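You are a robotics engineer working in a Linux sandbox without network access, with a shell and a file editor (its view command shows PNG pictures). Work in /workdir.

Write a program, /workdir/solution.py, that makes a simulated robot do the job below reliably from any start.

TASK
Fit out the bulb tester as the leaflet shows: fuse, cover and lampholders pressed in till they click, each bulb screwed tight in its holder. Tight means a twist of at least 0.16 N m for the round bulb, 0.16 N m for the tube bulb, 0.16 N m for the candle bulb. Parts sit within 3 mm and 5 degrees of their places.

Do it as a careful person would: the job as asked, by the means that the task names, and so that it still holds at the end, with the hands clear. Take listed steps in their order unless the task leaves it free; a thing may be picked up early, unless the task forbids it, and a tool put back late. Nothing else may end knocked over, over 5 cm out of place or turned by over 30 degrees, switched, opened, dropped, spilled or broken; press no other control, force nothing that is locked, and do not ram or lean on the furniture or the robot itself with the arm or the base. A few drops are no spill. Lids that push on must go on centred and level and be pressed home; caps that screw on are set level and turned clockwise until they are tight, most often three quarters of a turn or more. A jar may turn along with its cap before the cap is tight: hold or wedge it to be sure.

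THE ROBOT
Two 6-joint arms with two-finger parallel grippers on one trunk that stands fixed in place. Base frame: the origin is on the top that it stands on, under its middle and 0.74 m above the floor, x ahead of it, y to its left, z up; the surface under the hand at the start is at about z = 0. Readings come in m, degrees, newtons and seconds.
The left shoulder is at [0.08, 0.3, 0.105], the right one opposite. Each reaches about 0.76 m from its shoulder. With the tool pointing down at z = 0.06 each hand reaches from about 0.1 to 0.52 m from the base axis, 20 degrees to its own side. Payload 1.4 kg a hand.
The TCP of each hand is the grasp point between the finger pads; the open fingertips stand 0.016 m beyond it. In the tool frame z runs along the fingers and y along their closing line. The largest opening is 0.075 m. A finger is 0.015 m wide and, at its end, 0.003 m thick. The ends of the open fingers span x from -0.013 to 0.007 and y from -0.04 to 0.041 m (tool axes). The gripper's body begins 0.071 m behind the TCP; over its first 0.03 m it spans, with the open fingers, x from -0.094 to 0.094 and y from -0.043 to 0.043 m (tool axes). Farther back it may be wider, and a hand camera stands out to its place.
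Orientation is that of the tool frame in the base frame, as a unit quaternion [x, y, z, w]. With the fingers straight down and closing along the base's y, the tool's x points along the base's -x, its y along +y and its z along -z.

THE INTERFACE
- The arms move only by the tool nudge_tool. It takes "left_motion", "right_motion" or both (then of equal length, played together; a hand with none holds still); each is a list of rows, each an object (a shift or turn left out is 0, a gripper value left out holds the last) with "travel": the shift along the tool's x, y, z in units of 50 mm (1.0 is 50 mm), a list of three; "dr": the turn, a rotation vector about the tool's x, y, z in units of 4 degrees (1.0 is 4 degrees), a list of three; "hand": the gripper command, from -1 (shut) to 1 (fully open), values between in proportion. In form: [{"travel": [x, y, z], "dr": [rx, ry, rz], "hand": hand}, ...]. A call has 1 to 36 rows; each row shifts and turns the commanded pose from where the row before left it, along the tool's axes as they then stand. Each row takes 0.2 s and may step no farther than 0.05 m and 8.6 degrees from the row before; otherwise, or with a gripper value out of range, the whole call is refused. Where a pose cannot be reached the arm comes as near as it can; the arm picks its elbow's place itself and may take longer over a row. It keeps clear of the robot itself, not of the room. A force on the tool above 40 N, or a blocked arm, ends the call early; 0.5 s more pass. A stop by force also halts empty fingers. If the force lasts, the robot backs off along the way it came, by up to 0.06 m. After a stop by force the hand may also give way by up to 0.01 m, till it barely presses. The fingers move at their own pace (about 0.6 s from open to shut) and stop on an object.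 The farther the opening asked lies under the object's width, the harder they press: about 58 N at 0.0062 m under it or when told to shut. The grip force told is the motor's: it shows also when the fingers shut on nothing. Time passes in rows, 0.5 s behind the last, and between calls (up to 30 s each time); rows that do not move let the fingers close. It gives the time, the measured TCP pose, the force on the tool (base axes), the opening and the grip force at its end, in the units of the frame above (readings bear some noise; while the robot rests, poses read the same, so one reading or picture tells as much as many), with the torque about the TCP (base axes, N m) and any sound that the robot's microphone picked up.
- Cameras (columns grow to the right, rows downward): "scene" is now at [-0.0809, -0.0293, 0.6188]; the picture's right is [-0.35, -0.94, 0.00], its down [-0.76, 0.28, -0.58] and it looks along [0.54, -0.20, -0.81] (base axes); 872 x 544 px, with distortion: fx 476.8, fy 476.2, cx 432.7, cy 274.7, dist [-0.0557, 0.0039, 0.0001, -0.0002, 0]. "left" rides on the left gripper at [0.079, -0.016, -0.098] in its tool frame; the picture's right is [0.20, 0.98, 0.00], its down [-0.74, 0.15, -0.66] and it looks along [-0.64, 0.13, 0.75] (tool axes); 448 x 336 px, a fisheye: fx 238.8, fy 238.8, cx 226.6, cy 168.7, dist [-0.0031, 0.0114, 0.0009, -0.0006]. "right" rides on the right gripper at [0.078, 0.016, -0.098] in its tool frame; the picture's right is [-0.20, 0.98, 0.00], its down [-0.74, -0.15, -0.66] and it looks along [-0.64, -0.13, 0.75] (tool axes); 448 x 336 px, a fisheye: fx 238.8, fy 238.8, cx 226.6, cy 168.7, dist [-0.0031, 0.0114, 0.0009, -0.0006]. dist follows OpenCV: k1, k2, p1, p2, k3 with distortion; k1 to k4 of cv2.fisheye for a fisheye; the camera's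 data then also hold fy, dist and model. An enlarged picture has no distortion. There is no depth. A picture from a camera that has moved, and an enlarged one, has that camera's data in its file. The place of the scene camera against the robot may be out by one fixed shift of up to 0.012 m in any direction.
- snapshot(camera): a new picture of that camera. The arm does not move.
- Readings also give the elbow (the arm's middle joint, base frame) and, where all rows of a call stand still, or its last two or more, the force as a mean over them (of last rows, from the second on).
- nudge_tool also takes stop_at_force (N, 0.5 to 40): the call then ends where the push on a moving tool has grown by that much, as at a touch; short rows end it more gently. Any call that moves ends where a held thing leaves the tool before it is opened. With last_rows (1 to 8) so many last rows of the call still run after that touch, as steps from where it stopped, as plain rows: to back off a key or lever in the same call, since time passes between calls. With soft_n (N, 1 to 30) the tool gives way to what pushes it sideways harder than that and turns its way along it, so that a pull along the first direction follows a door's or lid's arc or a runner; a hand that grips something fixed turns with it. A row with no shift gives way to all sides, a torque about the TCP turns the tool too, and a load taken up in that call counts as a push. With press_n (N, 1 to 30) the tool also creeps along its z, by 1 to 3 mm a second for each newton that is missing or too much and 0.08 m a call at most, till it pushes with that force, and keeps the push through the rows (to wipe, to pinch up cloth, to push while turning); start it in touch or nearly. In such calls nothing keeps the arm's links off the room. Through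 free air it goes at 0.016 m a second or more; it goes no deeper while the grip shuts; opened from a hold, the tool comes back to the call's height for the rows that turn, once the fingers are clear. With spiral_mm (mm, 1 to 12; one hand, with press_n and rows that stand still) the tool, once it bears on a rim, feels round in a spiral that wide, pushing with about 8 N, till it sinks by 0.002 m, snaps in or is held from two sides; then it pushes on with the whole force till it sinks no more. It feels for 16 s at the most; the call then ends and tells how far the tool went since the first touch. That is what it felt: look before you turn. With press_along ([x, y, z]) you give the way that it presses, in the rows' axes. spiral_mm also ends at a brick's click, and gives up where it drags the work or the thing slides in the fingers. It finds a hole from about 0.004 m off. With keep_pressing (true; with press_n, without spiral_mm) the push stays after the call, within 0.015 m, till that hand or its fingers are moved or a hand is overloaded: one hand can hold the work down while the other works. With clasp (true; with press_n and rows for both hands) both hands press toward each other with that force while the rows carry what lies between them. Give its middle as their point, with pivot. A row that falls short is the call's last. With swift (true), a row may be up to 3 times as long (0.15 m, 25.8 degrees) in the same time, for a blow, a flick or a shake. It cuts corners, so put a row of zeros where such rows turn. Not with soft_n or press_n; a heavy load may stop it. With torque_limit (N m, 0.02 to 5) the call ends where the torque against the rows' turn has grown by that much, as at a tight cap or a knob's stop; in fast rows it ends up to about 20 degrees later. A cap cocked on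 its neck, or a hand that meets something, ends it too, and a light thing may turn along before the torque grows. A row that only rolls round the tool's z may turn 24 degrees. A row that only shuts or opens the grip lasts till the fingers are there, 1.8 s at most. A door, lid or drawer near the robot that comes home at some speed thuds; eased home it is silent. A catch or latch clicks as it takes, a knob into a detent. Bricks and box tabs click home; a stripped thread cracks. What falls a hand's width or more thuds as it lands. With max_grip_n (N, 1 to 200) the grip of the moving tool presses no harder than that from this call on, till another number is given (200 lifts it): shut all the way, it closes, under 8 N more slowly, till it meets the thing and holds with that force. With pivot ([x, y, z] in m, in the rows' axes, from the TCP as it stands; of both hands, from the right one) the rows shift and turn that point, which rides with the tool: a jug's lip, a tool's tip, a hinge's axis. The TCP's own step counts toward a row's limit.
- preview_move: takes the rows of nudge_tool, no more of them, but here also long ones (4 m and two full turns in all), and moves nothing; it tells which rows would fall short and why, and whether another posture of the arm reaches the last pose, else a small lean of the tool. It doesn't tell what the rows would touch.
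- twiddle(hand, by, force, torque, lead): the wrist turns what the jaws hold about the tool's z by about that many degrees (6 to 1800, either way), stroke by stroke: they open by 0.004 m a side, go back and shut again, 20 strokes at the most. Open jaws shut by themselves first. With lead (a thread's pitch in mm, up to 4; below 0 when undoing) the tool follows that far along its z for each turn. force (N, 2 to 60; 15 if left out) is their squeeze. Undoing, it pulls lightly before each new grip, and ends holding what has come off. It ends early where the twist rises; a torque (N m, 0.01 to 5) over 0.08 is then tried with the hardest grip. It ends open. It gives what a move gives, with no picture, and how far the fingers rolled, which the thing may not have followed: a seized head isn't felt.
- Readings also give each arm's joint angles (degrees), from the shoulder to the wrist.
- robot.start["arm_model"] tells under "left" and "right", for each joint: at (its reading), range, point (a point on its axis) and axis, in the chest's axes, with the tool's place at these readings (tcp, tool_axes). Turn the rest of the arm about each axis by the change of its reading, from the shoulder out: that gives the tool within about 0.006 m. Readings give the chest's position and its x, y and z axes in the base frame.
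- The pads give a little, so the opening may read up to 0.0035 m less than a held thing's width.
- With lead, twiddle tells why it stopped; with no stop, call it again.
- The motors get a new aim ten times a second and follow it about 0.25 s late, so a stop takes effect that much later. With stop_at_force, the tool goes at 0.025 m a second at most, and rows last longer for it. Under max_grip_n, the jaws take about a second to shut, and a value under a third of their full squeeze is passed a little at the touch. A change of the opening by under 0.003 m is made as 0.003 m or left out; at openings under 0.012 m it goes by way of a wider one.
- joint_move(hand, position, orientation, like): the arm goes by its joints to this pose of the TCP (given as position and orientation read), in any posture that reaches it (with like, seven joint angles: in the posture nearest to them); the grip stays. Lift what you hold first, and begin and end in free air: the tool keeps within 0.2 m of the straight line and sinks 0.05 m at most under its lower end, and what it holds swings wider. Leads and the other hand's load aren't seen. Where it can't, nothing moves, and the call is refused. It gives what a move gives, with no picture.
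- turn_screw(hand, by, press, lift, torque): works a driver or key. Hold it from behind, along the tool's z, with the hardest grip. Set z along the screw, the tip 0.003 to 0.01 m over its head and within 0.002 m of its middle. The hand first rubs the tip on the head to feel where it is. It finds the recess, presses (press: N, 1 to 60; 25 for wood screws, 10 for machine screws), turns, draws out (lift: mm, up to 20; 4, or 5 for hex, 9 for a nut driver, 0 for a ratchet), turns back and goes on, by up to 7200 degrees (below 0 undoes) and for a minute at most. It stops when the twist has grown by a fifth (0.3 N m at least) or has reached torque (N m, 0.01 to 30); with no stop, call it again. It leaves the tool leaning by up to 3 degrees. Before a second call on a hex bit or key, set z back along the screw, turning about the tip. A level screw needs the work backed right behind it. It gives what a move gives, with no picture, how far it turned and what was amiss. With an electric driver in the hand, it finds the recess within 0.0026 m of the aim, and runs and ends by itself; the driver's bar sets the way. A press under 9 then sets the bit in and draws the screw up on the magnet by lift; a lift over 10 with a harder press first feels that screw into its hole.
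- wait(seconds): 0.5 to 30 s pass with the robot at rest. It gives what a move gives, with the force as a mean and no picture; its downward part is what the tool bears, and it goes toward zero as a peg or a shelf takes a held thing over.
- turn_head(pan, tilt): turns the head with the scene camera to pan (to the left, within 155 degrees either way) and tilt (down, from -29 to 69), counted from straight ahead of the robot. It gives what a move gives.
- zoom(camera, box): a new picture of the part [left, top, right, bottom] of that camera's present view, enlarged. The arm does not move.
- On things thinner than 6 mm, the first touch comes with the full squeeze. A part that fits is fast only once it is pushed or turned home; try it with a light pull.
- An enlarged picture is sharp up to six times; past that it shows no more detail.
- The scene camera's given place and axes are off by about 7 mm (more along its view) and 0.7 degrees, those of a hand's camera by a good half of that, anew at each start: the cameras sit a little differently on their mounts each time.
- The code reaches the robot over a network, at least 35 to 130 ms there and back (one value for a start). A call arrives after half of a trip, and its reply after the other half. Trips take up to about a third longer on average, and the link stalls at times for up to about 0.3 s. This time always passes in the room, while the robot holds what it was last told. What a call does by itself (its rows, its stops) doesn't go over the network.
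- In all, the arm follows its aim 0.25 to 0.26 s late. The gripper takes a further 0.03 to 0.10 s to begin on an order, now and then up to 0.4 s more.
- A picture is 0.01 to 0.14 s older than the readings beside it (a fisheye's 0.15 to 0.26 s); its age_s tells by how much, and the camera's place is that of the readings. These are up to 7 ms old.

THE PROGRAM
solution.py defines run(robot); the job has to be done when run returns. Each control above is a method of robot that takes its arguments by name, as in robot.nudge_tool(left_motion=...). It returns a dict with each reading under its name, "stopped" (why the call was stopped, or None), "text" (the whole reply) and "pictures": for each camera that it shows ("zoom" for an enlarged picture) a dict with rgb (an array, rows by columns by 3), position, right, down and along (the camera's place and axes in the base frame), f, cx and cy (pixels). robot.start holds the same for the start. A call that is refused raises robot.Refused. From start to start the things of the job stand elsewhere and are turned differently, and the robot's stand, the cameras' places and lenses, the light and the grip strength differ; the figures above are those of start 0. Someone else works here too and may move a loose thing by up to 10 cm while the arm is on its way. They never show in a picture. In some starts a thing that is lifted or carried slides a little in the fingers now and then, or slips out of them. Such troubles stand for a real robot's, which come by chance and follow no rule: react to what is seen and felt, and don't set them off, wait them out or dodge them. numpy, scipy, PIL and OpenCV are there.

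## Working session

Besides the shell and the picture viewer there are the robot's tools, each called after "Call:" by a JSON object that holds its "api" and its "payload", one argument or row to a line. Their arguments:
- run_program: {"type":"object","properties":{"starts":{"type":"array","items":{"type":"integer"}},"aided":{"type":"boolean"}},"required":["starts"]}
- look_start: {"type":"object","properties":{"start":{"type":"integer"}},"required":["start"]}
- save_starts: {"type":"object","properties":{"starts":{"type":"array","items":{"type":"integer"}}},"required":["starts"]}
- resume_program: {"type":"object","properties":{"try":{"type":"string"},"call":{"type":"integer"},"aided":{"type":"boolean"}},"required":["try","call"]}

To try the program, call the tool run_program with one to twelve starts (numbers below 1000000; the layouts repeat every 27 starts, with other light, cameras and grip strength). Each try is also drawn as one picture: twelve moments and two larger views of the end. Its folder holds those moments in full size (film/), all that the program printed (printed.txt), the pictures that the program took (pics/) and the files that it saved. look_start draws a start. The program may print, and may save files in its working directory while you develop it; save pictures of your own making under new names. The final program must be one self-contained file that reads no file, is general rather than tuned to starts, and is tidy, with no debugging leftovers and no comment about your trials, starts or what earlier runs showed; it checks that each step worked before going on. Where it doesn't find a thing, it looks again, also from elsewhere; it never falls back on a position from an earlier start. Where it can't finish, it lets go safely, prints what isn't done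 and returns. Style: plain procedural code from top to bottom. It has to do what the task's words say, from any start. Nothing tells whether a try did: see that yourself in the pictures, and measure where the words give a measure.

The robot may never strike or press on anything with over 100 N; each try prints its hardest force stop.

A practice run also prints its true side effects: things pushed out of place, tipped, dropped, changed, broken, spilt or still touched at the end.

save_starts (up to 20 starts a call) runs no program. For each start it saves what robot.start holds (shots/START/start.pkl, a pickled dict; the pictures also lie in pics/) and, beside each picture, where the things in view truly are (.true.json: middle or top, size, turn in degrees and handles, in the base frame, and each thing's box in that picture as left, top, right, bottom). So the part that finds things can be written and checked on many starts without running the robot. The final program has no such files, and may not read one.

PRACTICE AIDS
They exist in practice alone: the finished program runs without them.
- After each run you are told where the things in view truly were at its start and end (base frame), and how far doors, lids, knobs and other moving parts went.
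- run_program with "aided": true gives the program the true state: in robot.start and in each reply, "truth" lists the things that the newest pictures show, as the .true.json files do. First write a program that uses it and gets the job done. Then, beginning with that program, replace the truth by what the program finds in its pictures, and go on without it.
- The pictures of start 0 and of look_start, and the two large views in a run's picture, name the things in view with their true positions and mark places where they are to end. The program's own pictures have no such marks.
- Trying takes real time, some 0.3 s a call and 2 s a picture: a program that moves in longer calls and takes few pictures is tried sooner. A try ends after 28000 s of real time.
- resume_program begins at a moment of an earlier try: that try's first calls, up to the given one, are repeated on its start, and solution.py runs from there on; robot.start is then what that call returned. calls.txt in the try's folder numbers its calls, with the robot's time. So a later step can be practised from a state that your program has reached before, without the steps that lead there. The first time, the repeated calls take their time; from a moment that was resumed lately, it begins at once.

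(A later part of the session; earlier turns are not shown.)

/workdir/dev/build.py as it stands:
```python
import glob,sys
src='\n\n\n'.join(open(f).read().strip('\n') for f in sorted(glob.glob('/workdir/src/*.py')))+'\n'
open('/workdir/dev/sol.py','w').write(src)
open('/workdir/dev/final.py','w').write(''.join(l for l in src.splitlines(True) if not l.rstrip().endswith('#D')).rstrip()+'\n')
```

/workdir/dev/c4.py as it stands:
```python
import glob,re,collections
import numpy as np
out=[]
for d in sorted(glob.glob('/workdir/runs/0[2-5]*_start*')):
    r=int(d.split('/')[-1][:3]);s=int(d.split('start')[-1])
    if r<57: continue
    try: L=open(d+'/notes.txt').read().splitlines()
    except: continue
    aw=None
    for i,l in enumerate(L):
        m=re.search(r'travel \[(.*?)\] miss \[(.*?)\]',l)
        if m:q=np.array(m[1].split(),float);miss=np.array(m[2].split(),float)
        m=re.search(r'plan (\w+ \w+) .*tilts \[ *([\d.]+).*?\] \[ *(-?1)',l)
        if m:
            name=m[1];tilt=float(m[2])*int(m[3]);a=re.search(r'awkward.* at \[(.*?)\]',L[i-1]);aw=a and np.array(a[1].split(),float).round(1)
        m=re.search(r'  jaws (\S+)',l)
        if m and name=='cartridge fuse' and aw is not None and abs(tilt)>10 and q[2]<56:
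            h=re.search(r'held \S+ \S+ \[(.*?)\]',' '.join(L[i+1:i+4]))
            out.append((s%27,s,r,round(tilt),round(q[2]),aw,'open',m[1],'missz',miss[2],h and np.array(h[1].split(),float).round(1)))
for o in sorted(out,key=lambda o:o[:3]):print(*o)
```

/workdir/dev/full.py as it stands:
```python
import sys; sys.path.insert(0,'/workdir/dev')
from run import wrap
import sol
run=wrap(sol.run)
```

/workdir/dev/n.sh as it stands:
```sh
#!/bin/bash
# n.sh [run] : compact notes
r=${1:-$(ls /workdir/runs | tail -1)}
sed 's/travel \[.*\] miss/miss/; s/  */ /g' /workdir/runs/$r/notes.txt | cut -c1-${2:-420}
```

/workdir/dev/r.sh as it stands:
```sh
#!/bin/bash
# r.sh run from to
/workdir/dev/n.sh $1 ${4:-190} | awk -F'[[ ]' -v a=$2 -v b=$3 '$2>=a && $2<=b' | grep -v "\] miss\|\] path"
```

```bash
cd /workdir/dev; cp versions/final_050.py ../solution.py; sed -i 's/if r<33/if r<57/' c4.py; python c4.py; grep -h "hand sees\|RANGED" ../runs/057_start{58,328,355,166}/notes.txt | cut -c1-80
```

```text
4 58 57 -42 41 [-2.4  0.1 -0. ] open 37.2 missz -0.68 [-2.6  0.1  2. ]
4 166 57 -41 43 [-2.3 -1.3  0. ] open 37.4 missz -2.27 [-0.9 -0.2  1. ]
4 328 57 -43 41 [-2.2  0.8 -0. ] open 36.9 missz -1.83 [-2.9 -0.1  2.4]
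4 355 57 27 44 [-4.5  3.8  0. ] open 37 missz 0.24 [ 1.9 -0.1 -0.3]
12 12 57 -43 35 [-4.1 -0.8  0.3] open 38.1 missz -2.96 [-0.7  0.1  0.7]
12 93 57 -42 40 [-5.4  0.3  0.2] open 37.1 missz 0.15 [-1.7 -0.2  1. ]
12 147 57 -42 36 [-4.4  0.3  0.1] open 37.4 missz -0.83 [-1.4 -0.   1.6]
12 390 57 -42 36 [-5.3  1.7  0.1] open 37.4 missz -0.98 [-0.6  0.1 -0. ]
15 96 57 -35 37 [ -2.6   0.1 -17.8] open 9 missz -2.0 [-0.6  0.3  0.1]
19 100 57 -47 39 [-3.7 -0.6 -2.6] open 8.7 missz -2.33 [-0.4  0.   1.3]
[80 130s r330] hand sees cartridge fuse [8.33 3.69 2.11] [ 0.38 -0.87  1.33]
[84 135s r338] hand sees cartridge fuse [0.07 1.01 0.62] [0.47 0.01 0.38]
[105 168s r377] hand sees cartridge fuse [-0.1   0.54 -1.23] [0.03 0.56 0.1 ]
[79 135s r326] hand sees cartridge fuse [ 6.39 -0.59  2.08] [-0.44 -0.32 -0.2 ]
[83 140s r335] hand sees cartridge fuse [0.8  4.88 1.33] [ 0.18 -0.03  0.35]
[110 183s r382] hand sees cartridge fuse [ 0.74  0.97 -0.79] [ 0.31  0.62 -0.84]
[79 137s r336] hand sees cartridge fuse [9.4  3.5  1.29] [ 0.47 -0.9   0.34]
[83 143s r346] hand sees cartridge fuse [-2.43 -0.61  0.01] [-0.32  0.63  0.08]
[105 178s r387] hand sees cartridge fuse [ 0.38 -0.21 -1.45] [ 1.04  0.06 -0.59]
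[79 135s r327] RANGED cartridge fuse -3.27 0.724 0.974
[79 135s r327] hand sees cartridge fuse [7.14 0.68 1.1 ] [ 0.47 -1.56  1.61]
[83 140s r336] hand sees cartridge fuse [-1.14 -0.99 -0.47] [ 0.04  0.62 -0.52]
[106 177s r377] hand sees cartridge fuse [ 0.62  1.63 -1.02] [ 0.34 -0.65 -0.16]
```

```bash
cd /workdir/dev; cp full.py ../solution.py
```

```text
(no output)
```

Call:
{"api": "run_program", "payload": {
  "starts": [175,176,177,179,180,182,183,184,185,186,187,188],
  "aided": true
}}

```text
start 175: the program ran to its end; ended at 980 s after 506 calls; force stops 0; side effects: none; picture: runs/058_start175/film.png
truly, at the start (base frame, m): white lampholder middle [0.185, -0.181, 0.022], turned 24.0 degrees; round bulb middle [0.603, -0.256, 0.019], turned -8.0 degrees; black lampholder middle [0.25, 0.018, 0.022], turned -38.0 degrees; tube bulb middle [0.645, -0.368, 0.014], turned 50.0 degrees; brown lampholder middle [0.131, -0.051, 0.015], turned -172.0 degrees; candle bulb middle [0.265, -0.39, 0.017], turned -86.0 degrees; cartridge fuse middle [0.325, -0.296, 0.005], turned 64.0 degrees; fuse cover middle [0.209, -0.31, 0.014], turned -106.0 degrees; fuse cradle middle [0.566, -0.396, 0.012], turned -45.0 degrees; bulb block middle [0.509, -0.467, 0.012], turned -45.0 degrees; leaflet middle [0.668, -0.015, 0.133], turned -57.0 degrees
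truly, at the end (base frame, m): white lampholder middle [0.293, -0.096, 0.05], turned 44.0 degrees; round bulb middle [0.293, -0.096, 0.095], turned 58.0 degrees; black lampholder middle [0.354, -0.156, 0.05], turned -47.0 degrees; tube bulb middle [0.354, -0.156, 0.101], turned 28.0 degrees; brown lampholder middle [0.41, -0.212, 0.05], turned -137.0 degrees; candle bulb middle [0.41, -0.212, 0.105], turned 57.0 degrees; fuse cover middle [0.467, -0.269, 0.05], turned 135.0 degrees
The tester is fitted out.

start 176: the program ran to its end; ended at 960 s after 469 calls; force stops 0; side effects: none; picture: runs/058_start176/film.png
truly, at the start (base frame, m): white lampholder middle [0.189, 0.027, 0.022], turned -15.0 degrees; round bulb middle [0.412, -0.361, 0.019], turned 4.0 degrees; black lampholder middle [0.153, -0.218, 0.022], turned -76.0 degrees; tube bulb middle [0.295, -0.512, 0.014], turned -112.0 degrees; brown lampholder middle [0.176, -0.148, 0.015], turned -63.0 degrees; candle bulb middle [0.428, -0.628, 0.017], turned 52.0 degrees; cartridge fuse middle [0.545, -0.368, 0.005], turned -118.0 degrees; fuse cover middle [0.313, -0.351, 0.014], turned 27.0 degrees; bulb block middle [0.509, -0.467, 0.012], turned -45.0 degrees; fuse cradle middle [0.593, -0.385, 0.012], turned -59.0 degrees; leaflet middle [0.636, -0.1, 0.133], turned -29.0 degrees
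truly, at the end (base frame, m): white lampholder middle [0.293, -0.095, 0.05], turned -46.0 degrees; round bulb middle [0.293, -0.095, 0.095], turned 28.0 degrees; black lampholder middle [0.353, -0.156, 0.05], turned -46.0 degrees; tube bulb middle [0.353, -0.155, 0.101], turned 28.0 degrees; brown lampholder middle [0.41, -0.212, 0.05], turned -137.0 degrees; candle bulb middle [0.41, -0.211, 0.105], turned 16.0 degrees; fuse cover middle [0.467, -0.269, 0.05], turned -45.0 degrees
The tester is fitted out.

start 177: the program ran to its end; ended at 1010 s after 520 calls; force stops 0; side effects: none; picture: runs/058_start177/film.png
truly, at the start (base frame, m): white lampholder middle [0.297, -0.2, 0.022], turned -56.0 degrees; round bulb middle [0.765, -0.378, 0.019], turned -127.0 degrees; black lampholder middle [0.205, -0.031, 0.022], turned -102.0 degrees; tube bulb middle [0.371, -0.276, 0.014], turned 82.0 degrees; brown lampholder middle [0.476, 0.02, 0.015], turned -50.0 degrees; candle bulb middle [0.246, -0.283, 0.017], turned 171.0 degrees; fuse cover middle [0.133, -0.113, 0.014], turned -131.0 degrees; bulb block middle [0.544, -0.431, 0.012], turned -45.0 degrees; fuse cradle middle [0.601, -0.361, 0.012], turned -45.0 degrees; leaflet middle [0.698, 0.056, 0.133], turned -48.0 degrees
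truly, at the end (base frame, m): white lampholder middle [0.329, -0.06, 0.051], turned -46.0 degrees; round bulb middle [0.329, -0.06, 0.096], turned 61.0 degrees; black lampholder middle [0.389, -0.12, 0.05], turned -137.0 degrees; tube bulb middle [0.389, -0.12, 0.101], turned 43.0 degrees; brown lampholder middle [0.445, -0.177, 0.05], turned -137.0 degrees; candle bulb middle [0.445, -0.177, 0.104], turned 57.0 degrees; fuse cover middle [0.502, -0.233, 0.05], turned 135.0 degrees
The tester is fitted out.

start 179: the program ran to its end; ended at 1111 s after 563 calls; force stops 0; side effects: none; picture: runs/058_start179/film.png
truly, at the start (base frame, m): white lampholder middle [0.254, -0.294, 0.022], turned -27.0 degrees; round bulb middle [0.585, -0.167, 0.019], turned 22.0 degrees; black lampholder middle [0.204, -0.192, 0.022], turned 144.0 degrees; tube bulb middle [0.298, -0.146, 0.014], turned -125.0 degrees; brown lampholder middle [0.252, 0.139, 0.015], turned 91.0 degrees; candle bulb middle [0.616, -0.342, 0.017], turned 57.0 degrees; cartridge fuse middle [0.515, -0.235, 0.005], turned 13.0 degrees; fuse cover middle [0.124, 0.07, 0.014], turned 133.0 degrees; bulb block middle [0.474, -0.361, 0.012], turned -45.0 degrees; fuse cradle middle [0.53, -0.29, 0.012], turned -45.0 degrees; leaflet middle [0.641, 0.051, 0.133], turned -52.0 degrees
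truly, at the end (base frame, m): white lampholder middle [0.258, 0.011, 0.05], turned 44.0 degrees; round bulb middle [0.257, 0.01, 0.095], turned 74.0 degrees; black lampholder middle [0.318, -0.049, 0.05], turned 133.0 degrees; tube bulb middle [0.318, -0.049, 0.101], turned 57.0 degrees; brown lampholder middle [0.375, -0.106, 0.05], turned -137.0 degrees; candle bulb middle [0.374, -0.106, 0.105], turned 27.0 degrees; fuse cover middle [0.431, -0.163, 0.05], turned -45.0 degrees
Setback: the white lampholder is not where it was
The tester is fitted out.

start 180: the program ran to its end; ended at 1005 s after 507 calls; force stops 0; side effects: none; picture: runs/058_start180/film.png
truly, at the start (base frame, m): white lampholder middle [0.182, -0.187, 0.022], turned -64.0 degrees; round bulb middle [0.23, -0.318, 0.019], turned 110.0 degrees; black lampholder middle [0.152, 0.034, 0.022], turned -4.0 degrees; tube bulb middle [0.271, -0.233, 0.014], turned -44.0 degrees; brown lampholder middle [0.235, -0.112, 0.015], turned 89.0 degrees; candle bulb middle [0.736, -0.257, 0.017], turned 44.0 degrees; cartridge fuse middle [0.348, -0.19, 0.005], turned -137.0 degrees; fuse cover middle [0.271, 0.108, 0.014], turned 2.0 degrees; bulb block middle [0.509, -0.396, 0.012], turned -45.0 degrees; fuse cradle middle [0.566, -0.325, 0.012], turned -45.0 degrees; leaflet middle [0.551, 0.131, 0.133], turned -32.0 degrees
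truly, at the end (base frame, m): white lampholder middle [0.293, -0.025, 0.05], turned -46.0 degrees; round bulb middle [0.293, -0.026, 0.095], turned 60.0 degrees; black lampholder middle [0.353, -0.085, 0.05], turned -46.0 degrees; tube bulb middle [0.353, -0.085, 0.101], turned 74.0 degrees; brown lampholder middle [0.41, -0.141, 0.05], turned -137.0 degrees; candle bulb middle [0.41, -0.141, 0.104], turned 0.0 degrees; fuse cover middle [0.467, -0.198, 0.05], turned 135.0 degrees
The tester is fitted out.

start 182: the program ran to its end; ended at 972 s after 499 calls; force stops 0; side effects: none; picture: runs/058_start182/film.png
truly, at the start (base frame, m): white lampholder middle [0.179, -0.226, 0.022], turned 100.0 degrees; round bulb middle [0.613, -0.164, 0.019], turned 115.0 degrees; black lampholder middle [0.043, -0.097, 0.022], turned 122.0 degrees; tube bulb middle [0.313, -0.316, 0.014], turned -41.0 degrees; brown lampholder middle [0.154, 0.134, 0.015], turned -125.0 degrees; candle bulb middle [0.247, -0.194, 0.017], turned -165.0 degrees; cartridge fuse middle [0.499, -0.477, 0.005], turned -46.0 degrees; fuse cover middle [0.12, 0.042, 0.014], turned -149.0 degrees; bulb block middle [0.474, -0.361, 0.012], turned -45.0 degrees; fuse cradle middle [0.53, -0.29, 0.012], turned -45.0 degrees; leaflet middle [0.514, 0.136, 0.133], turned -60.0 degrees
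truly, at the end (base frame, m): white lampholder middle [0.258, 0.011, 0.051], turned 134.0 degrees; round bulb middle [0.257, 0.011, 0.096], turned 26.0 degrees; black lampholder middle [0.318, -0.05, 0.05], turned 134.0 degrees; tube bulb middle [0.317, -0.05, 0.101], turned 58.0 degrees; brown lampholder middle [0.374, -0.106, 0.05], turned -47.0 degrees; candle bulb middle [0.374, -0.107, 0.105], turned 57.0 degrees; fuse cover middle [0.431, -0.163, 0.05], turned 135.0 degrees
The tester is fitted out.

start 183: the program ran to its end; ended at 1001 s after 531 calls; force stops 0; side effects: none; picture: runs/058_start183/film.png
truly, at the start (base frame, m): white lampholder middle [0.189, 0.124, 0.022], turned -153.0 degrees; round bulb middle [0.624, -0.26, 0.019], turned -31.0 degrees; black lampholder middle [0.253, 0.008, 0.022], turned -46.0 degrees; tube bulb middle [0.305, -0.381, 0.014], turned -167.0 degrees; brown lampholder middle [0.182, -0.2, 0.015], turned 80.0 degrees; candle bulb middle [0.331, -0.272, 0.017], turned -131.0 degrees; cartridge fuse middle [0.626, -0.567, 0.005], turned -9.0 degrees; fuse cover middle [0.231, -0.316, 0.014], turned -120.0 degrees; fuse cradle middle [0.566, -0.396, 0.012], turned -45.0 degrees; bulb block middle [0.509, -0.467, 0.012], turned -45.0 degrees; leaflet middle [0.675, -0.009, 0.133], turned -55.0 degrees
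truly, at the end (base frame, m): white lampholder middle [0.293, -0.095, 0.05], turned 134.0 degrees; round bulb middle [0.293, -0.095, 0.095], turned 29.0 degrees; black lampholder middle [0.354, -0.155, 0.05], turned -47.0 degrees; tube bulb middle [0.354, -0.155, 0.101], turned 45.0 degrees; brown lampholder middle [0.41, -0.212, 0.05], turned -137.0 degrees; candle bulb middle [0.41, -0.212, 0.104], turned 42.0 degrees; fuse cover middle [0.467, -0.269, 0.05], turned 135.0 degrees
The tester is fitted out.

start 184: the program ran to its end; ended at 1148 s after 569 calls; force stops 0; side effects: none; picture: runs/058_start184/film.png
truly, at the start (base frame, m): white lampholder middle [0.165, -0.256, 0.022], turned 78.0 degrees; round bulb middle [0.302, -0.502, 0.019], turned -73.0 degrees; black lampholder middle [0.157, -0.164, 0.022], turned 118.0 degrees; tube bulb middle [0.327, -0.368, 0.014], turned -42.0 degrees; brown lampholder middle [0.119, 0.05, 0.015], turned -160.0 degrees; candle bulb middle [0.682, -0.264, 0.017], turned 47.0 degrees; fuse cover middle [0.075, -0.089, 0.014], turned 95.0 degrees; fuse cradle middle [0.558, -0.389, 0.012], turned -53.0 degrees; bulb block middle [0.509, -0.467, 0.012], turned -45.0 degrees; leaflet middle [0.54, 0.069, 0.133], turned -55.0 degrees
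truly, at the end (base frame, m): white lampholder middle [0.293, -0.095, 0.05], turned 44.0 degrees; round bulb middle [0.293, -0.095, 0.095], turned 60.0 degrees; black lampholder middle [0.353, -0.155, 0.05], turned 133.0 degrees; tube bulb middle [0.353, -0.155, 0.101], turned 75.0 degrees; brown lampholder middle [0.41, -0.212, 0.05], turned -137.0 degrees; candle bulb middle [0.411, -0.212, 0.105], turned 59.0 degrees; fuse cover middle [0.467, -0.269, 0.05], turned 135.0 degrees
Setback: the brown lampholder is not where it was
Setback: the round bulb slipped out of the fingers
Setback: the tube bulb slipped out of the fingers
The tester is fitted out.

start 185: the program ran to its end; ended at 928 s after 497 calls; force stops 0; side effects: none; picture: runs/058_start185/film.png
truly, at the start (base frame, m): white lampholder middle [0.192, -0.212, 0.022], turned 93.0 degrees; round bulb middle [0.664, -0.381, 0.019], turned -15.0 degrees; black lampholder middle [0.157, 0.029, 0.022], turned 114.0 degrees; tube bulb middle [0.531, -0.521, 0.046], turned 34.0 degrees; brown lampholder middle [0.149, 0.119, 0.015], turned 86.0 degrees; candle bulb middle [0.284, -0.361, 0.017], turned 138.0 degrees; cartridge fuse middle [0.527, -0.351, 0.005], turned 81.0 degrees; fuse cover middle [0.308, 0.054, 0.014], turned 26.0 degrees; fuse cradle middle [0.566, -0.396, 0.012], turned -45.0 degrees; bulb block middle [0.473, -0.52, 0.012], turned -43.0 degrees; leaflet middle [0.574, 0.025, 0.133], turned -41.0 degrees
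truly, at the end (base frame, m): white lampholder middle [0.293, -0.095, 0.05], turned 134.0 degrees; round bulb middle [0.292, -0.096, 0.096], turned 72.0 degrees; black lampholder middle [0.353, -0.156, 0.05], turned 43.0 degrees; tube bulb middle [0.353, -0.156, 0.101], turned -91.0 degrees; brown lampholder middle [0.41, -0.212, 0.05], turned -137.0 degrees; candle bulb middle [0.409, -0.212, 0.105], turned 28.0 degrees; fuse cover middle [0.467, -0.269, 0.05], turned -45.0 degrees
The tester is fitted out.

start 186: the program ran to its end; ended at 1047 s after 553 calls; force stops 0; side effects: none; picture: runs/058_start186/film.png
truly, at the start (base frame, m): white lampholder middle [0.193, -0.222, 0.022], turned -132.0 degrees; round bulb middle [0.52, -0.341, 0.019], turned -23.0 degrees; black lampholder middle [0.133, -0.082, 0.022], turned 59.0 degrees; tube bulb middle [0.649, -0.472, 0.014], turned 19.0 degrees; brown lampholder middle [0.161, 0.038, 0.015], turned -116.0 degrees; candle bulb middle [0.307, -0.35, 0.017], turned -82.0 degrees; cartridge fuse middle [0.383, -0.289, 0.005], turned 139.0 degrees; fuse cover middle [0.077, 0.056, 0.014], turned -150.0 degrees; fuse cradle middle [0.566, -0.396, 0.012], turned -45.0 degrees; bulb block middle [0.509, -0.467, 0.012], turned -45.0 degrees; leaflet middle [0.594, 0.013, 0.133], turned -32.0 degrees
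truly, at the end (base frame, m): white lampholder middle [0.293, -0.096, 0.05], turned -46.0 degrees; round bulb middle [0.293, -0.096, 0.095], turned 29.0 degrees; black lampholder middle [0.354, -0.156, 0.05], turned 43.0 degrees; tube bulb middle [0.354, -0.155, 0.101], turned 28.0 degrees; brown lampholder middle [0.41, -0.212, 0.05], turned -47.0 degrees; candle bulb middle [0.411, -0.212, 0.105], turned 57.0 degrees; fuse cover middle [0.467, -0.269, 0.05], turned 135.0 degrees
The tester is fitted out.

start 187: the program ran to its end; ended at 1046 s after 553 calls; force stops 0; side effects: none; picture: runs/058_start187/film.png
truly, at the start (base frame, m): white lampholder middle [0.24, -0.383, 0.022], turned 14.0 degrees; round bulb middle [0.326, -0.289, 0.019], turned -113.0 degrees; black lampholder middle [0.256, 0.176, 0.022], turned -85.0 degrees; tube bulb middle [0.373, -0.448, 0.014], turned -167.0 degrees; brown lampholder middle [0.172, 0.092, 0.015], turned 84.0 degrees; candle bulb middle [0.494, -0.355, 0.017], turned -112.0 degrees; cartridge fuse middle [0.611, -0.45, 0.005], turned 172.0 degrees; fuse cover middle [0.19, -0.187, 0.014], turned -104.0 degrees; leaflet middle [0.564, 0.027, 0.133], turned -66.0 degrees; bulb block middle [0.509, -0.467, 0.012], turned -45.0 degrees; fuse cradle middle [0.566, -0.396, 0.012], turned -45.0 degrees
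truly, at the end (base frame, m): white lampholder middle [0.293, -0.095, 0.05], turned 44.0 degrees; round bulb middle [0.293, -0.095, 0.096], turned 71.0 degrees; black lampholder middle [0.354, -0.155, 0.05], turned 43.0 degrees; tube bulb middle [0.354, -0.155, 0.101], turned 27.0 degrees; brown lampholder middle [0.41, -0.212, 0.05], turned 133.0 degrees; candle bulb middle [0.41, -0.212, 0.104], turned 58.0 degrees; fuse cover middle [0.467, -0.269, 0.05], turned 135.0 degrees
Setback: the black lampholder is not where it was
The tester is fitted out.

start 188: the program ran to its end; ended at 999 s after 517 calls; force stops 0; side effects: none; picture: runs/058_start188/film.png
truly, at the start (base frame, m): white lampholder middle [0.245, -0.153, 0.022], turned -149.0 degrees; round bulb middle [0.676, -0.291, 0.019], turned -55.0 degrees; black lampholder middle [0.172, 0.056, 0.022], turned -5.0 degrees; tube bulb middle [0.52, -0.552, 0.014], turned -82.0 degrees; brown lampholder middle [0.427, -0.294, 0.015], turned -103.0 degrees; candle bulb middle [0.712, -0.47, 0.017], turned -5.0 degrees; cartridge fuse middle [0.606, -0.251, 0.005], turned 45.0 degrees; fuse cover middle [0.299, -0.258, 0.014], turned -37.0 degrees; bulb block middle [0.544, -0.431, 0.012], turned -45.0 degrees; fuse cradle middle [0.601, -0.361, 0.012], turned -45.0 degrees; leaflet middle [0.575, 0.122, 0.133], turned -48.0 degrees
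truly, at the end (base frame, m): white lampholder middle [0.329, -0.06, 0.05], turned -136.0 degrees; round bulb middle [0.328, -0.06, 0.095], turned 27.0 degrees; black lampholder middle [0.389, -0.12, 0.05], turned -47.0 degrees; tube bulb middle [0.388, -0.12, 0.101], turned 28.0 degrees; brown lampholder middle [0.445, -0.177, 0.05], turned -137.0 degrees; candle bulb middle [0.445, -0.177, 0.104], turned -1.0 degrees; cartridge fuse middle [0.502, -0.234, 0.053], turned 134.0 degrees; fuse cover middle [0.502, -0.233, 0.05], turned -45.0 degrees
The tester is fitted out.
```

```bash
cd /workdir/dev; cp versions/final_050.py ../solution.py; grep -H "SETBACK\|WIGGLED\|NOT SEEN\|leant\|CRASH" ../runs/058_*/notes.txt | cut -c13-170 | head -30
```

```text
start175/notes.txt:[374 670s r1065] WIGGLED [0.99 1.43 7.62]
start179/notes.txt:[138 238s r541] SETBACK fit_part the white lampholder is not where it was
start183/notes.txt:[264 426s r772] WIGGLED [0.81 4.49 9.08]
start184/notes.txt:[215 363s r731] SETBACK fit_part the brown lampholder is not where it was
start184/notes.txt:[295 517s r911] SETBACK fit_part the round bulb slipped out of the fingers
start184/notes.txt:[385 726s r1173] SETBACK fit_part the tube bulb slipped out of the fingers
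start187/notes.txt:[223 360s r704] SETBACK fit_part the black lampholder is not where it was
start187/notes.txt:[318 541s r907] HELD PART NOT SEEN
start188/notes.txt:[135 236s r575] WIGGLED [ 0.71 -1.59  0.96]
start188/notes.txt:[377 667s r1082] WIGGLED [-0.28  0.41  7.05]
start188/notes.txt:[468 872s r1368] WIGGLED [-0.02  0.01  7.13]
```

```bash
cd /workdir/dev; cmp ../solution.py versions/final_050.py && echo "fallback in place"; echo == 188; ./r.sh 058_start188 118 175 150 | grep -v travel | head -50; echo == 187; ./r.sh 058_start187 308 340 150 | grep -v "travel\|lower" | head -20; echo == 183; ./r.sh 058_start183 250 280 150 | grep -v travel | head -30
```

```text
fallback in place
== 188
[119 212s r542] trim 0.881 171 [ 1.18 -1.61 0.19] [ 0.21 -0.05 0.1 ]
[120 212s r546] held 0.674 145 [-1.07 -0.24 2.24] [-0.6 -3.38 -0.26]
[122 216s r550] trim 0.902 147 [-1.05 1.44 -1.6 ] [ 0.1 -0.15 0.14]
[123 216s r551] held 0.883 182 [ 1. 0.19 -2.43] [-0.3 3.57 0.1 ]
[125 219s r554] trim 0.911 184 [ 0.59 -2.3 -0.5 ] [ 0.16 -0.14 -0.16]
[126 219s r556] held 0.711 138 [ 0.53 0.16 -0.74] [0.07 0.58 0.3 ]
[130 226s r564] lower [0.18 0.19 7.79] strain [ 0.88 -0.59 -2.98] F [-2.6 0.1 -0.4]
[131 228s r565] lower [ 0.41 -0.18 4.46] strain [ 0.67 -0.61 -3.3 ] F [4.9 0.5 1.3]
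[132 228s r566] lower [0.32 0.51 3.88] strain [ 0.07 -0.05 -4.52] F [-0.6 -0.2 0.8]
[133 229s r567] lower [0.31 0.12 3.92] strain [-0.13 -1.24 -8.47] F [ 3. -0.5 4.9]
[134 231s r569] lower [0.14 0.8 3.4 ] strain [ -0.47 -0.97 -10. ] F [-1.9 -0.1 2.4]
[135 236s r575] nudge {} F [0.5 0.1 0. ] M [-0.04 0.02 -0.02] open 8.9 40.6 ['heard: snap']
[135 236s r575] WIGGLED [ 0.71 -1.59 0.96]
[135 236s r575] set in cartridge fuse [ 0.71 -1.59 0.96]
[138 241s r579] DONE cartridge fuse
[138 241s r579] SAVED 138
[138 241s r579] plan fuse cover stop 1 cost 0.935 0.149 0.786 tilts [15.52 15. ] [-1. -1.]
[142 245s r585] inspect hand fuse cover 0.586 0.586 1 96 31.6 False
[142 245s r585] cover face 0 48
[142 245s r585] hand sees fuse cover [ 0.18 -0.61 0.13] [-0.48 -0.2 -0.46]
[149 257s r593] jaws 33.4 42.8 None
[151 258s r596] held 0.982 55 [-0.54 -0.07 0.71] [-0.08 0.52 -0.24]
[154 264s r604] trim 0.903 158 [-0.51 1.06 -0.43] [ 0.15 -0.04 0.08]
[155 264s r605] held 0.87 87 [ 0.43 0.41 -1.02] [-0.12 0.92 -0.15]
[159 269s r611] lower [-0.08 -0.42 23.35] strain [ 0.99 -0.63 -0.23] F [ 0.3 0.3 -0.2]
[160 270s r612] lower [-0.35 0.25 19.18] strain [ 1.72 0.51 -1.56] F [0.3 0.7 1.5]
[161 271s r614] lower [ 0.65 -1.02 16.05] strain [ 2.39 -0.42 -1.88] F [-2.8 0.2 -1.1]
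[162 272s r615] lower [-0.02 0.14 12.05] strain [ 0.79 1.9 -3.29] F [0.6 0.4 0. ]
[163 273s r616] lower [-0.78 -0.26 7.18] strain [ 1.5 0.59 -3.82] F [ 1.2 0.1 -0.1]
[164 274s r617] lower [ 0.21 -0.04 4.75] strain [ 3.08 1.25 -3.44] F [-0.5 0.3 0.3]
[165 275s r619] lower [0.04 0.72 1.66] strain [ 1.9 1.1 -5.55] F [ 0.1 -0.4 1. ]
[166 276s r620] lower [0.05 0.92 1.36] strain [ 2.04 -0.4 -6.99] F [-0.4 0.1 4.1]
[167 277s r621] lower [ 0.13 -0.25 1.04] strain [ 2.01 -1.53 -10. ] F [-1.2 -0.4 3.4]
[168 278s r623] lower [ 0.13 -0.25 1.04] strain [ 1.74 -0.1 -10. ] F [-1.5 0.3 3.3]
[169 280s r626] nudge {} F [ 0.7 1.3 -0.2] M [-0.31 0.62 -0.01] open 33.4 42.5 ['heard: snap']
[169 280s r626] press 12 snap 56.7
[169 280s r626] set in fuse cover [0.01 0.32 0.62]
[172 284s r630] DONE fuse cover
[172 284s r630] SAVED 172
[172 284s r631] plan white lampholder stop 1 cost 0.32 0.0429 0.277 tilts [0.28 0. ] [ 1. -1.]
== 187
[309 526s r886] inspect hand brown lampholder 0.735 0.735 0.952 216 85.9 False
[309 526s r886] hand sees brown lampholder [-1.14 -0.34 1.25] [-0.63 0.12 0.48]
[313 534s r892] jaws 25.8 43.2 None
[315 536s r896] held 0.804 111 [-0.38 -0.18 -0.09] [ 0.22 -0.28 -0.22]
[317 541s r904] trim 0.938 90 [1.55 1.13 3.47] [-0. -0.07 0.11]
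[318 541s r907] HELD PART NOT SEEN
[320 544s r914] trim 0.849 73 [-1.2 -0.16 -3.31] [ 0.04 0.12 -0.04]
[321 544s r917] held 0.836 183 [-0.45 0.1 0.49] [0.14 1.27 0.35]
[323 548s r923] trim 0.884 84 [-0.4 -0.09 0.22] [-0.21 0. -0.07]
[324 548s r926] held 0.875 189 [ 0.21 -0.12 -0.21] [-0.09 -1.18 -0.45]
[333 560s r944] press 12 64.4
[334 563s r948] nudge {} F [ 0.5 0.5 -0.8] M [-0.02 0.08 0.04] open 25.8 43 ['heard: snap']
[334 563s r948] press 20 snap 60.4
[334 563s r948] set in brown lampholder [-1.1 1.01 0.1 ]
[337 567s r955] DONE brown lampholder
[337 567s r955] SAVED 337
[337 567s r955] plan round bulb stop 1 cost 2.42 0.825 1.6 tilts [14.82 80. ] [-1. -1.]
== 183
[252 408s r746] trim 0.902 119 [-0.16 -3.24 0.29] [-0.05 -0.1 -0.18]
[253 408s r748] held 0.93 214 [-0.91 -0.34 1.19] [-0.77 -0.08 0.36]
[255 410s r751] trim 0.819 95 [ 0.15 -0. -0.01] [-0.11 -0.01 0.03]
[256 410s r753] held 0.93 213 [0.05 0.55 0.07] [ 0.9 -0.19 -0.93]
[260 416s r759] lower [ 1.28 -0.38 9.54] strain [ 2.67 -1.69 -2.57] F [-0.2 0.2 -0.4]
[261 417s r760] lower [2.66 0.22 8.57] strain [ 0.2 -0.28 -4.19] F [ 0.5 -0.2 0.5]
[262 418s r762] lower [2.73 0.12 8.19] strain [-3.89 -1.1 -7.69] F [-0.2 0. 1.5]
[263 420s r764] lower [2.44 0.54 8.09] strain [ -6.86 -1.12 -10. ] F [0. 0.6 1.1]
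[264 426s r772] WIGGLED [0.81 4.49 9.08]
[265 429s r777] press 12 71.1
[266 434s r782] press 20 71.2
[266 434s r782] set in brown lampholder [0.15 5.45 9.05]
[268 435s r785] trim 0.902 110 [-0.69 1.32 -0.61] [-0.01 0.08 -0.01]
[269 435s r791] held 0.804 185 [-0.3 -0.96 -0.09] [-1.27 0.03 1.2 ]
[272 441s r797] lower [ 0.24 -0.46 11.57] strain [ 0.7 0.37 -3.15] F [-0.2 -0.3 -0.3]
[273 442s r799] lower [ 0.12 -0.18 8.13] strain [ 0.45 1.14 -5.52] F [-1.9 -0.9 1.7]
[274 443s r800] lower [-0.2 0.61 6.71] strain [ 0.41 1.03 -6.58] F [-4.5 -2.7 3.3]
[275 444s r801] lower [-0.33 0.73 5.34] strain [ 0.92 -0.4 -9.63] F [-6.7 -4.7 7.8]
[276 445s r803] lower [-0.07 0.62 5.32] strain [ 1.21 -1.25 -10. ] F [-9. -4.7 6.2]
[277 446s r804] lower [0.04 0.42 5.23] strain [ 0.92 -1.78 -10. ] F [-6.1 -4.2 6.2]
[278 450s r809] press 12 67
[279 454s r815] press 20 66
[279 454s r815] set in brown lampholder [ 0.16 -0.01 4.03]
```

```bash
cd /workdir/dev; ./r.sh 058_start183 280 310 150 | grep "press\|DONE" | head -5; python build.py; cp final.py versions/final_059.py; cp final.py ../solution.py; awk 'length>120' ../solution.py | head -3; grep -n 'note(\|#D\|shown(\|compare(\|open(\|truth' ../solution.py | head; grep -n -i 'layout\|trial\|earlier run\|start [0-9]' ../solution.py | head; python -m pyflakes ../solution.py 2>&1 | head -5; sed -n 1,28p ../solution.py
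```

```text
[292 474s r835] press 12 62.6
[293 477s r839] press 20 61.7
[294 480s r844] press 28 snap 58.6
[297 484s r848] DONE brown lampholder
python3.13: No module named pyflakes
"""Fits out the bulb tester: fuse, cover, three lampholders, three bulbs.

Every thing has a small 3D model. A model is found in a picture by its colours and then fitted to the picture's
edges. The tester serves as the gauge for the cameras and the arm. Grips and paths are planned against the same
models. Lengths are in metres unless marked as mm, and a pose is a 4 x 4 matrix.
"""
import re
from types import SimpleNamespace

import cv2
import numpy as np
from scipy.optimize import least_squares
from scipy.spatial import ConvexHull
from scipy.spatial.distance import cdist
from scipy.spatial.transform import Rotation

rad = np.radians
norm = np.linalg.norm
inv = np.linalg.inv
rng = np.random.default_rng(0)
X, Y, Z = 0, 1, 2
UP = np.array([0.0, 0.0, 1.0])


# ---------------------------------------------------------------- poses

def mm(values):
    return np.array(values, float) / 1000
```

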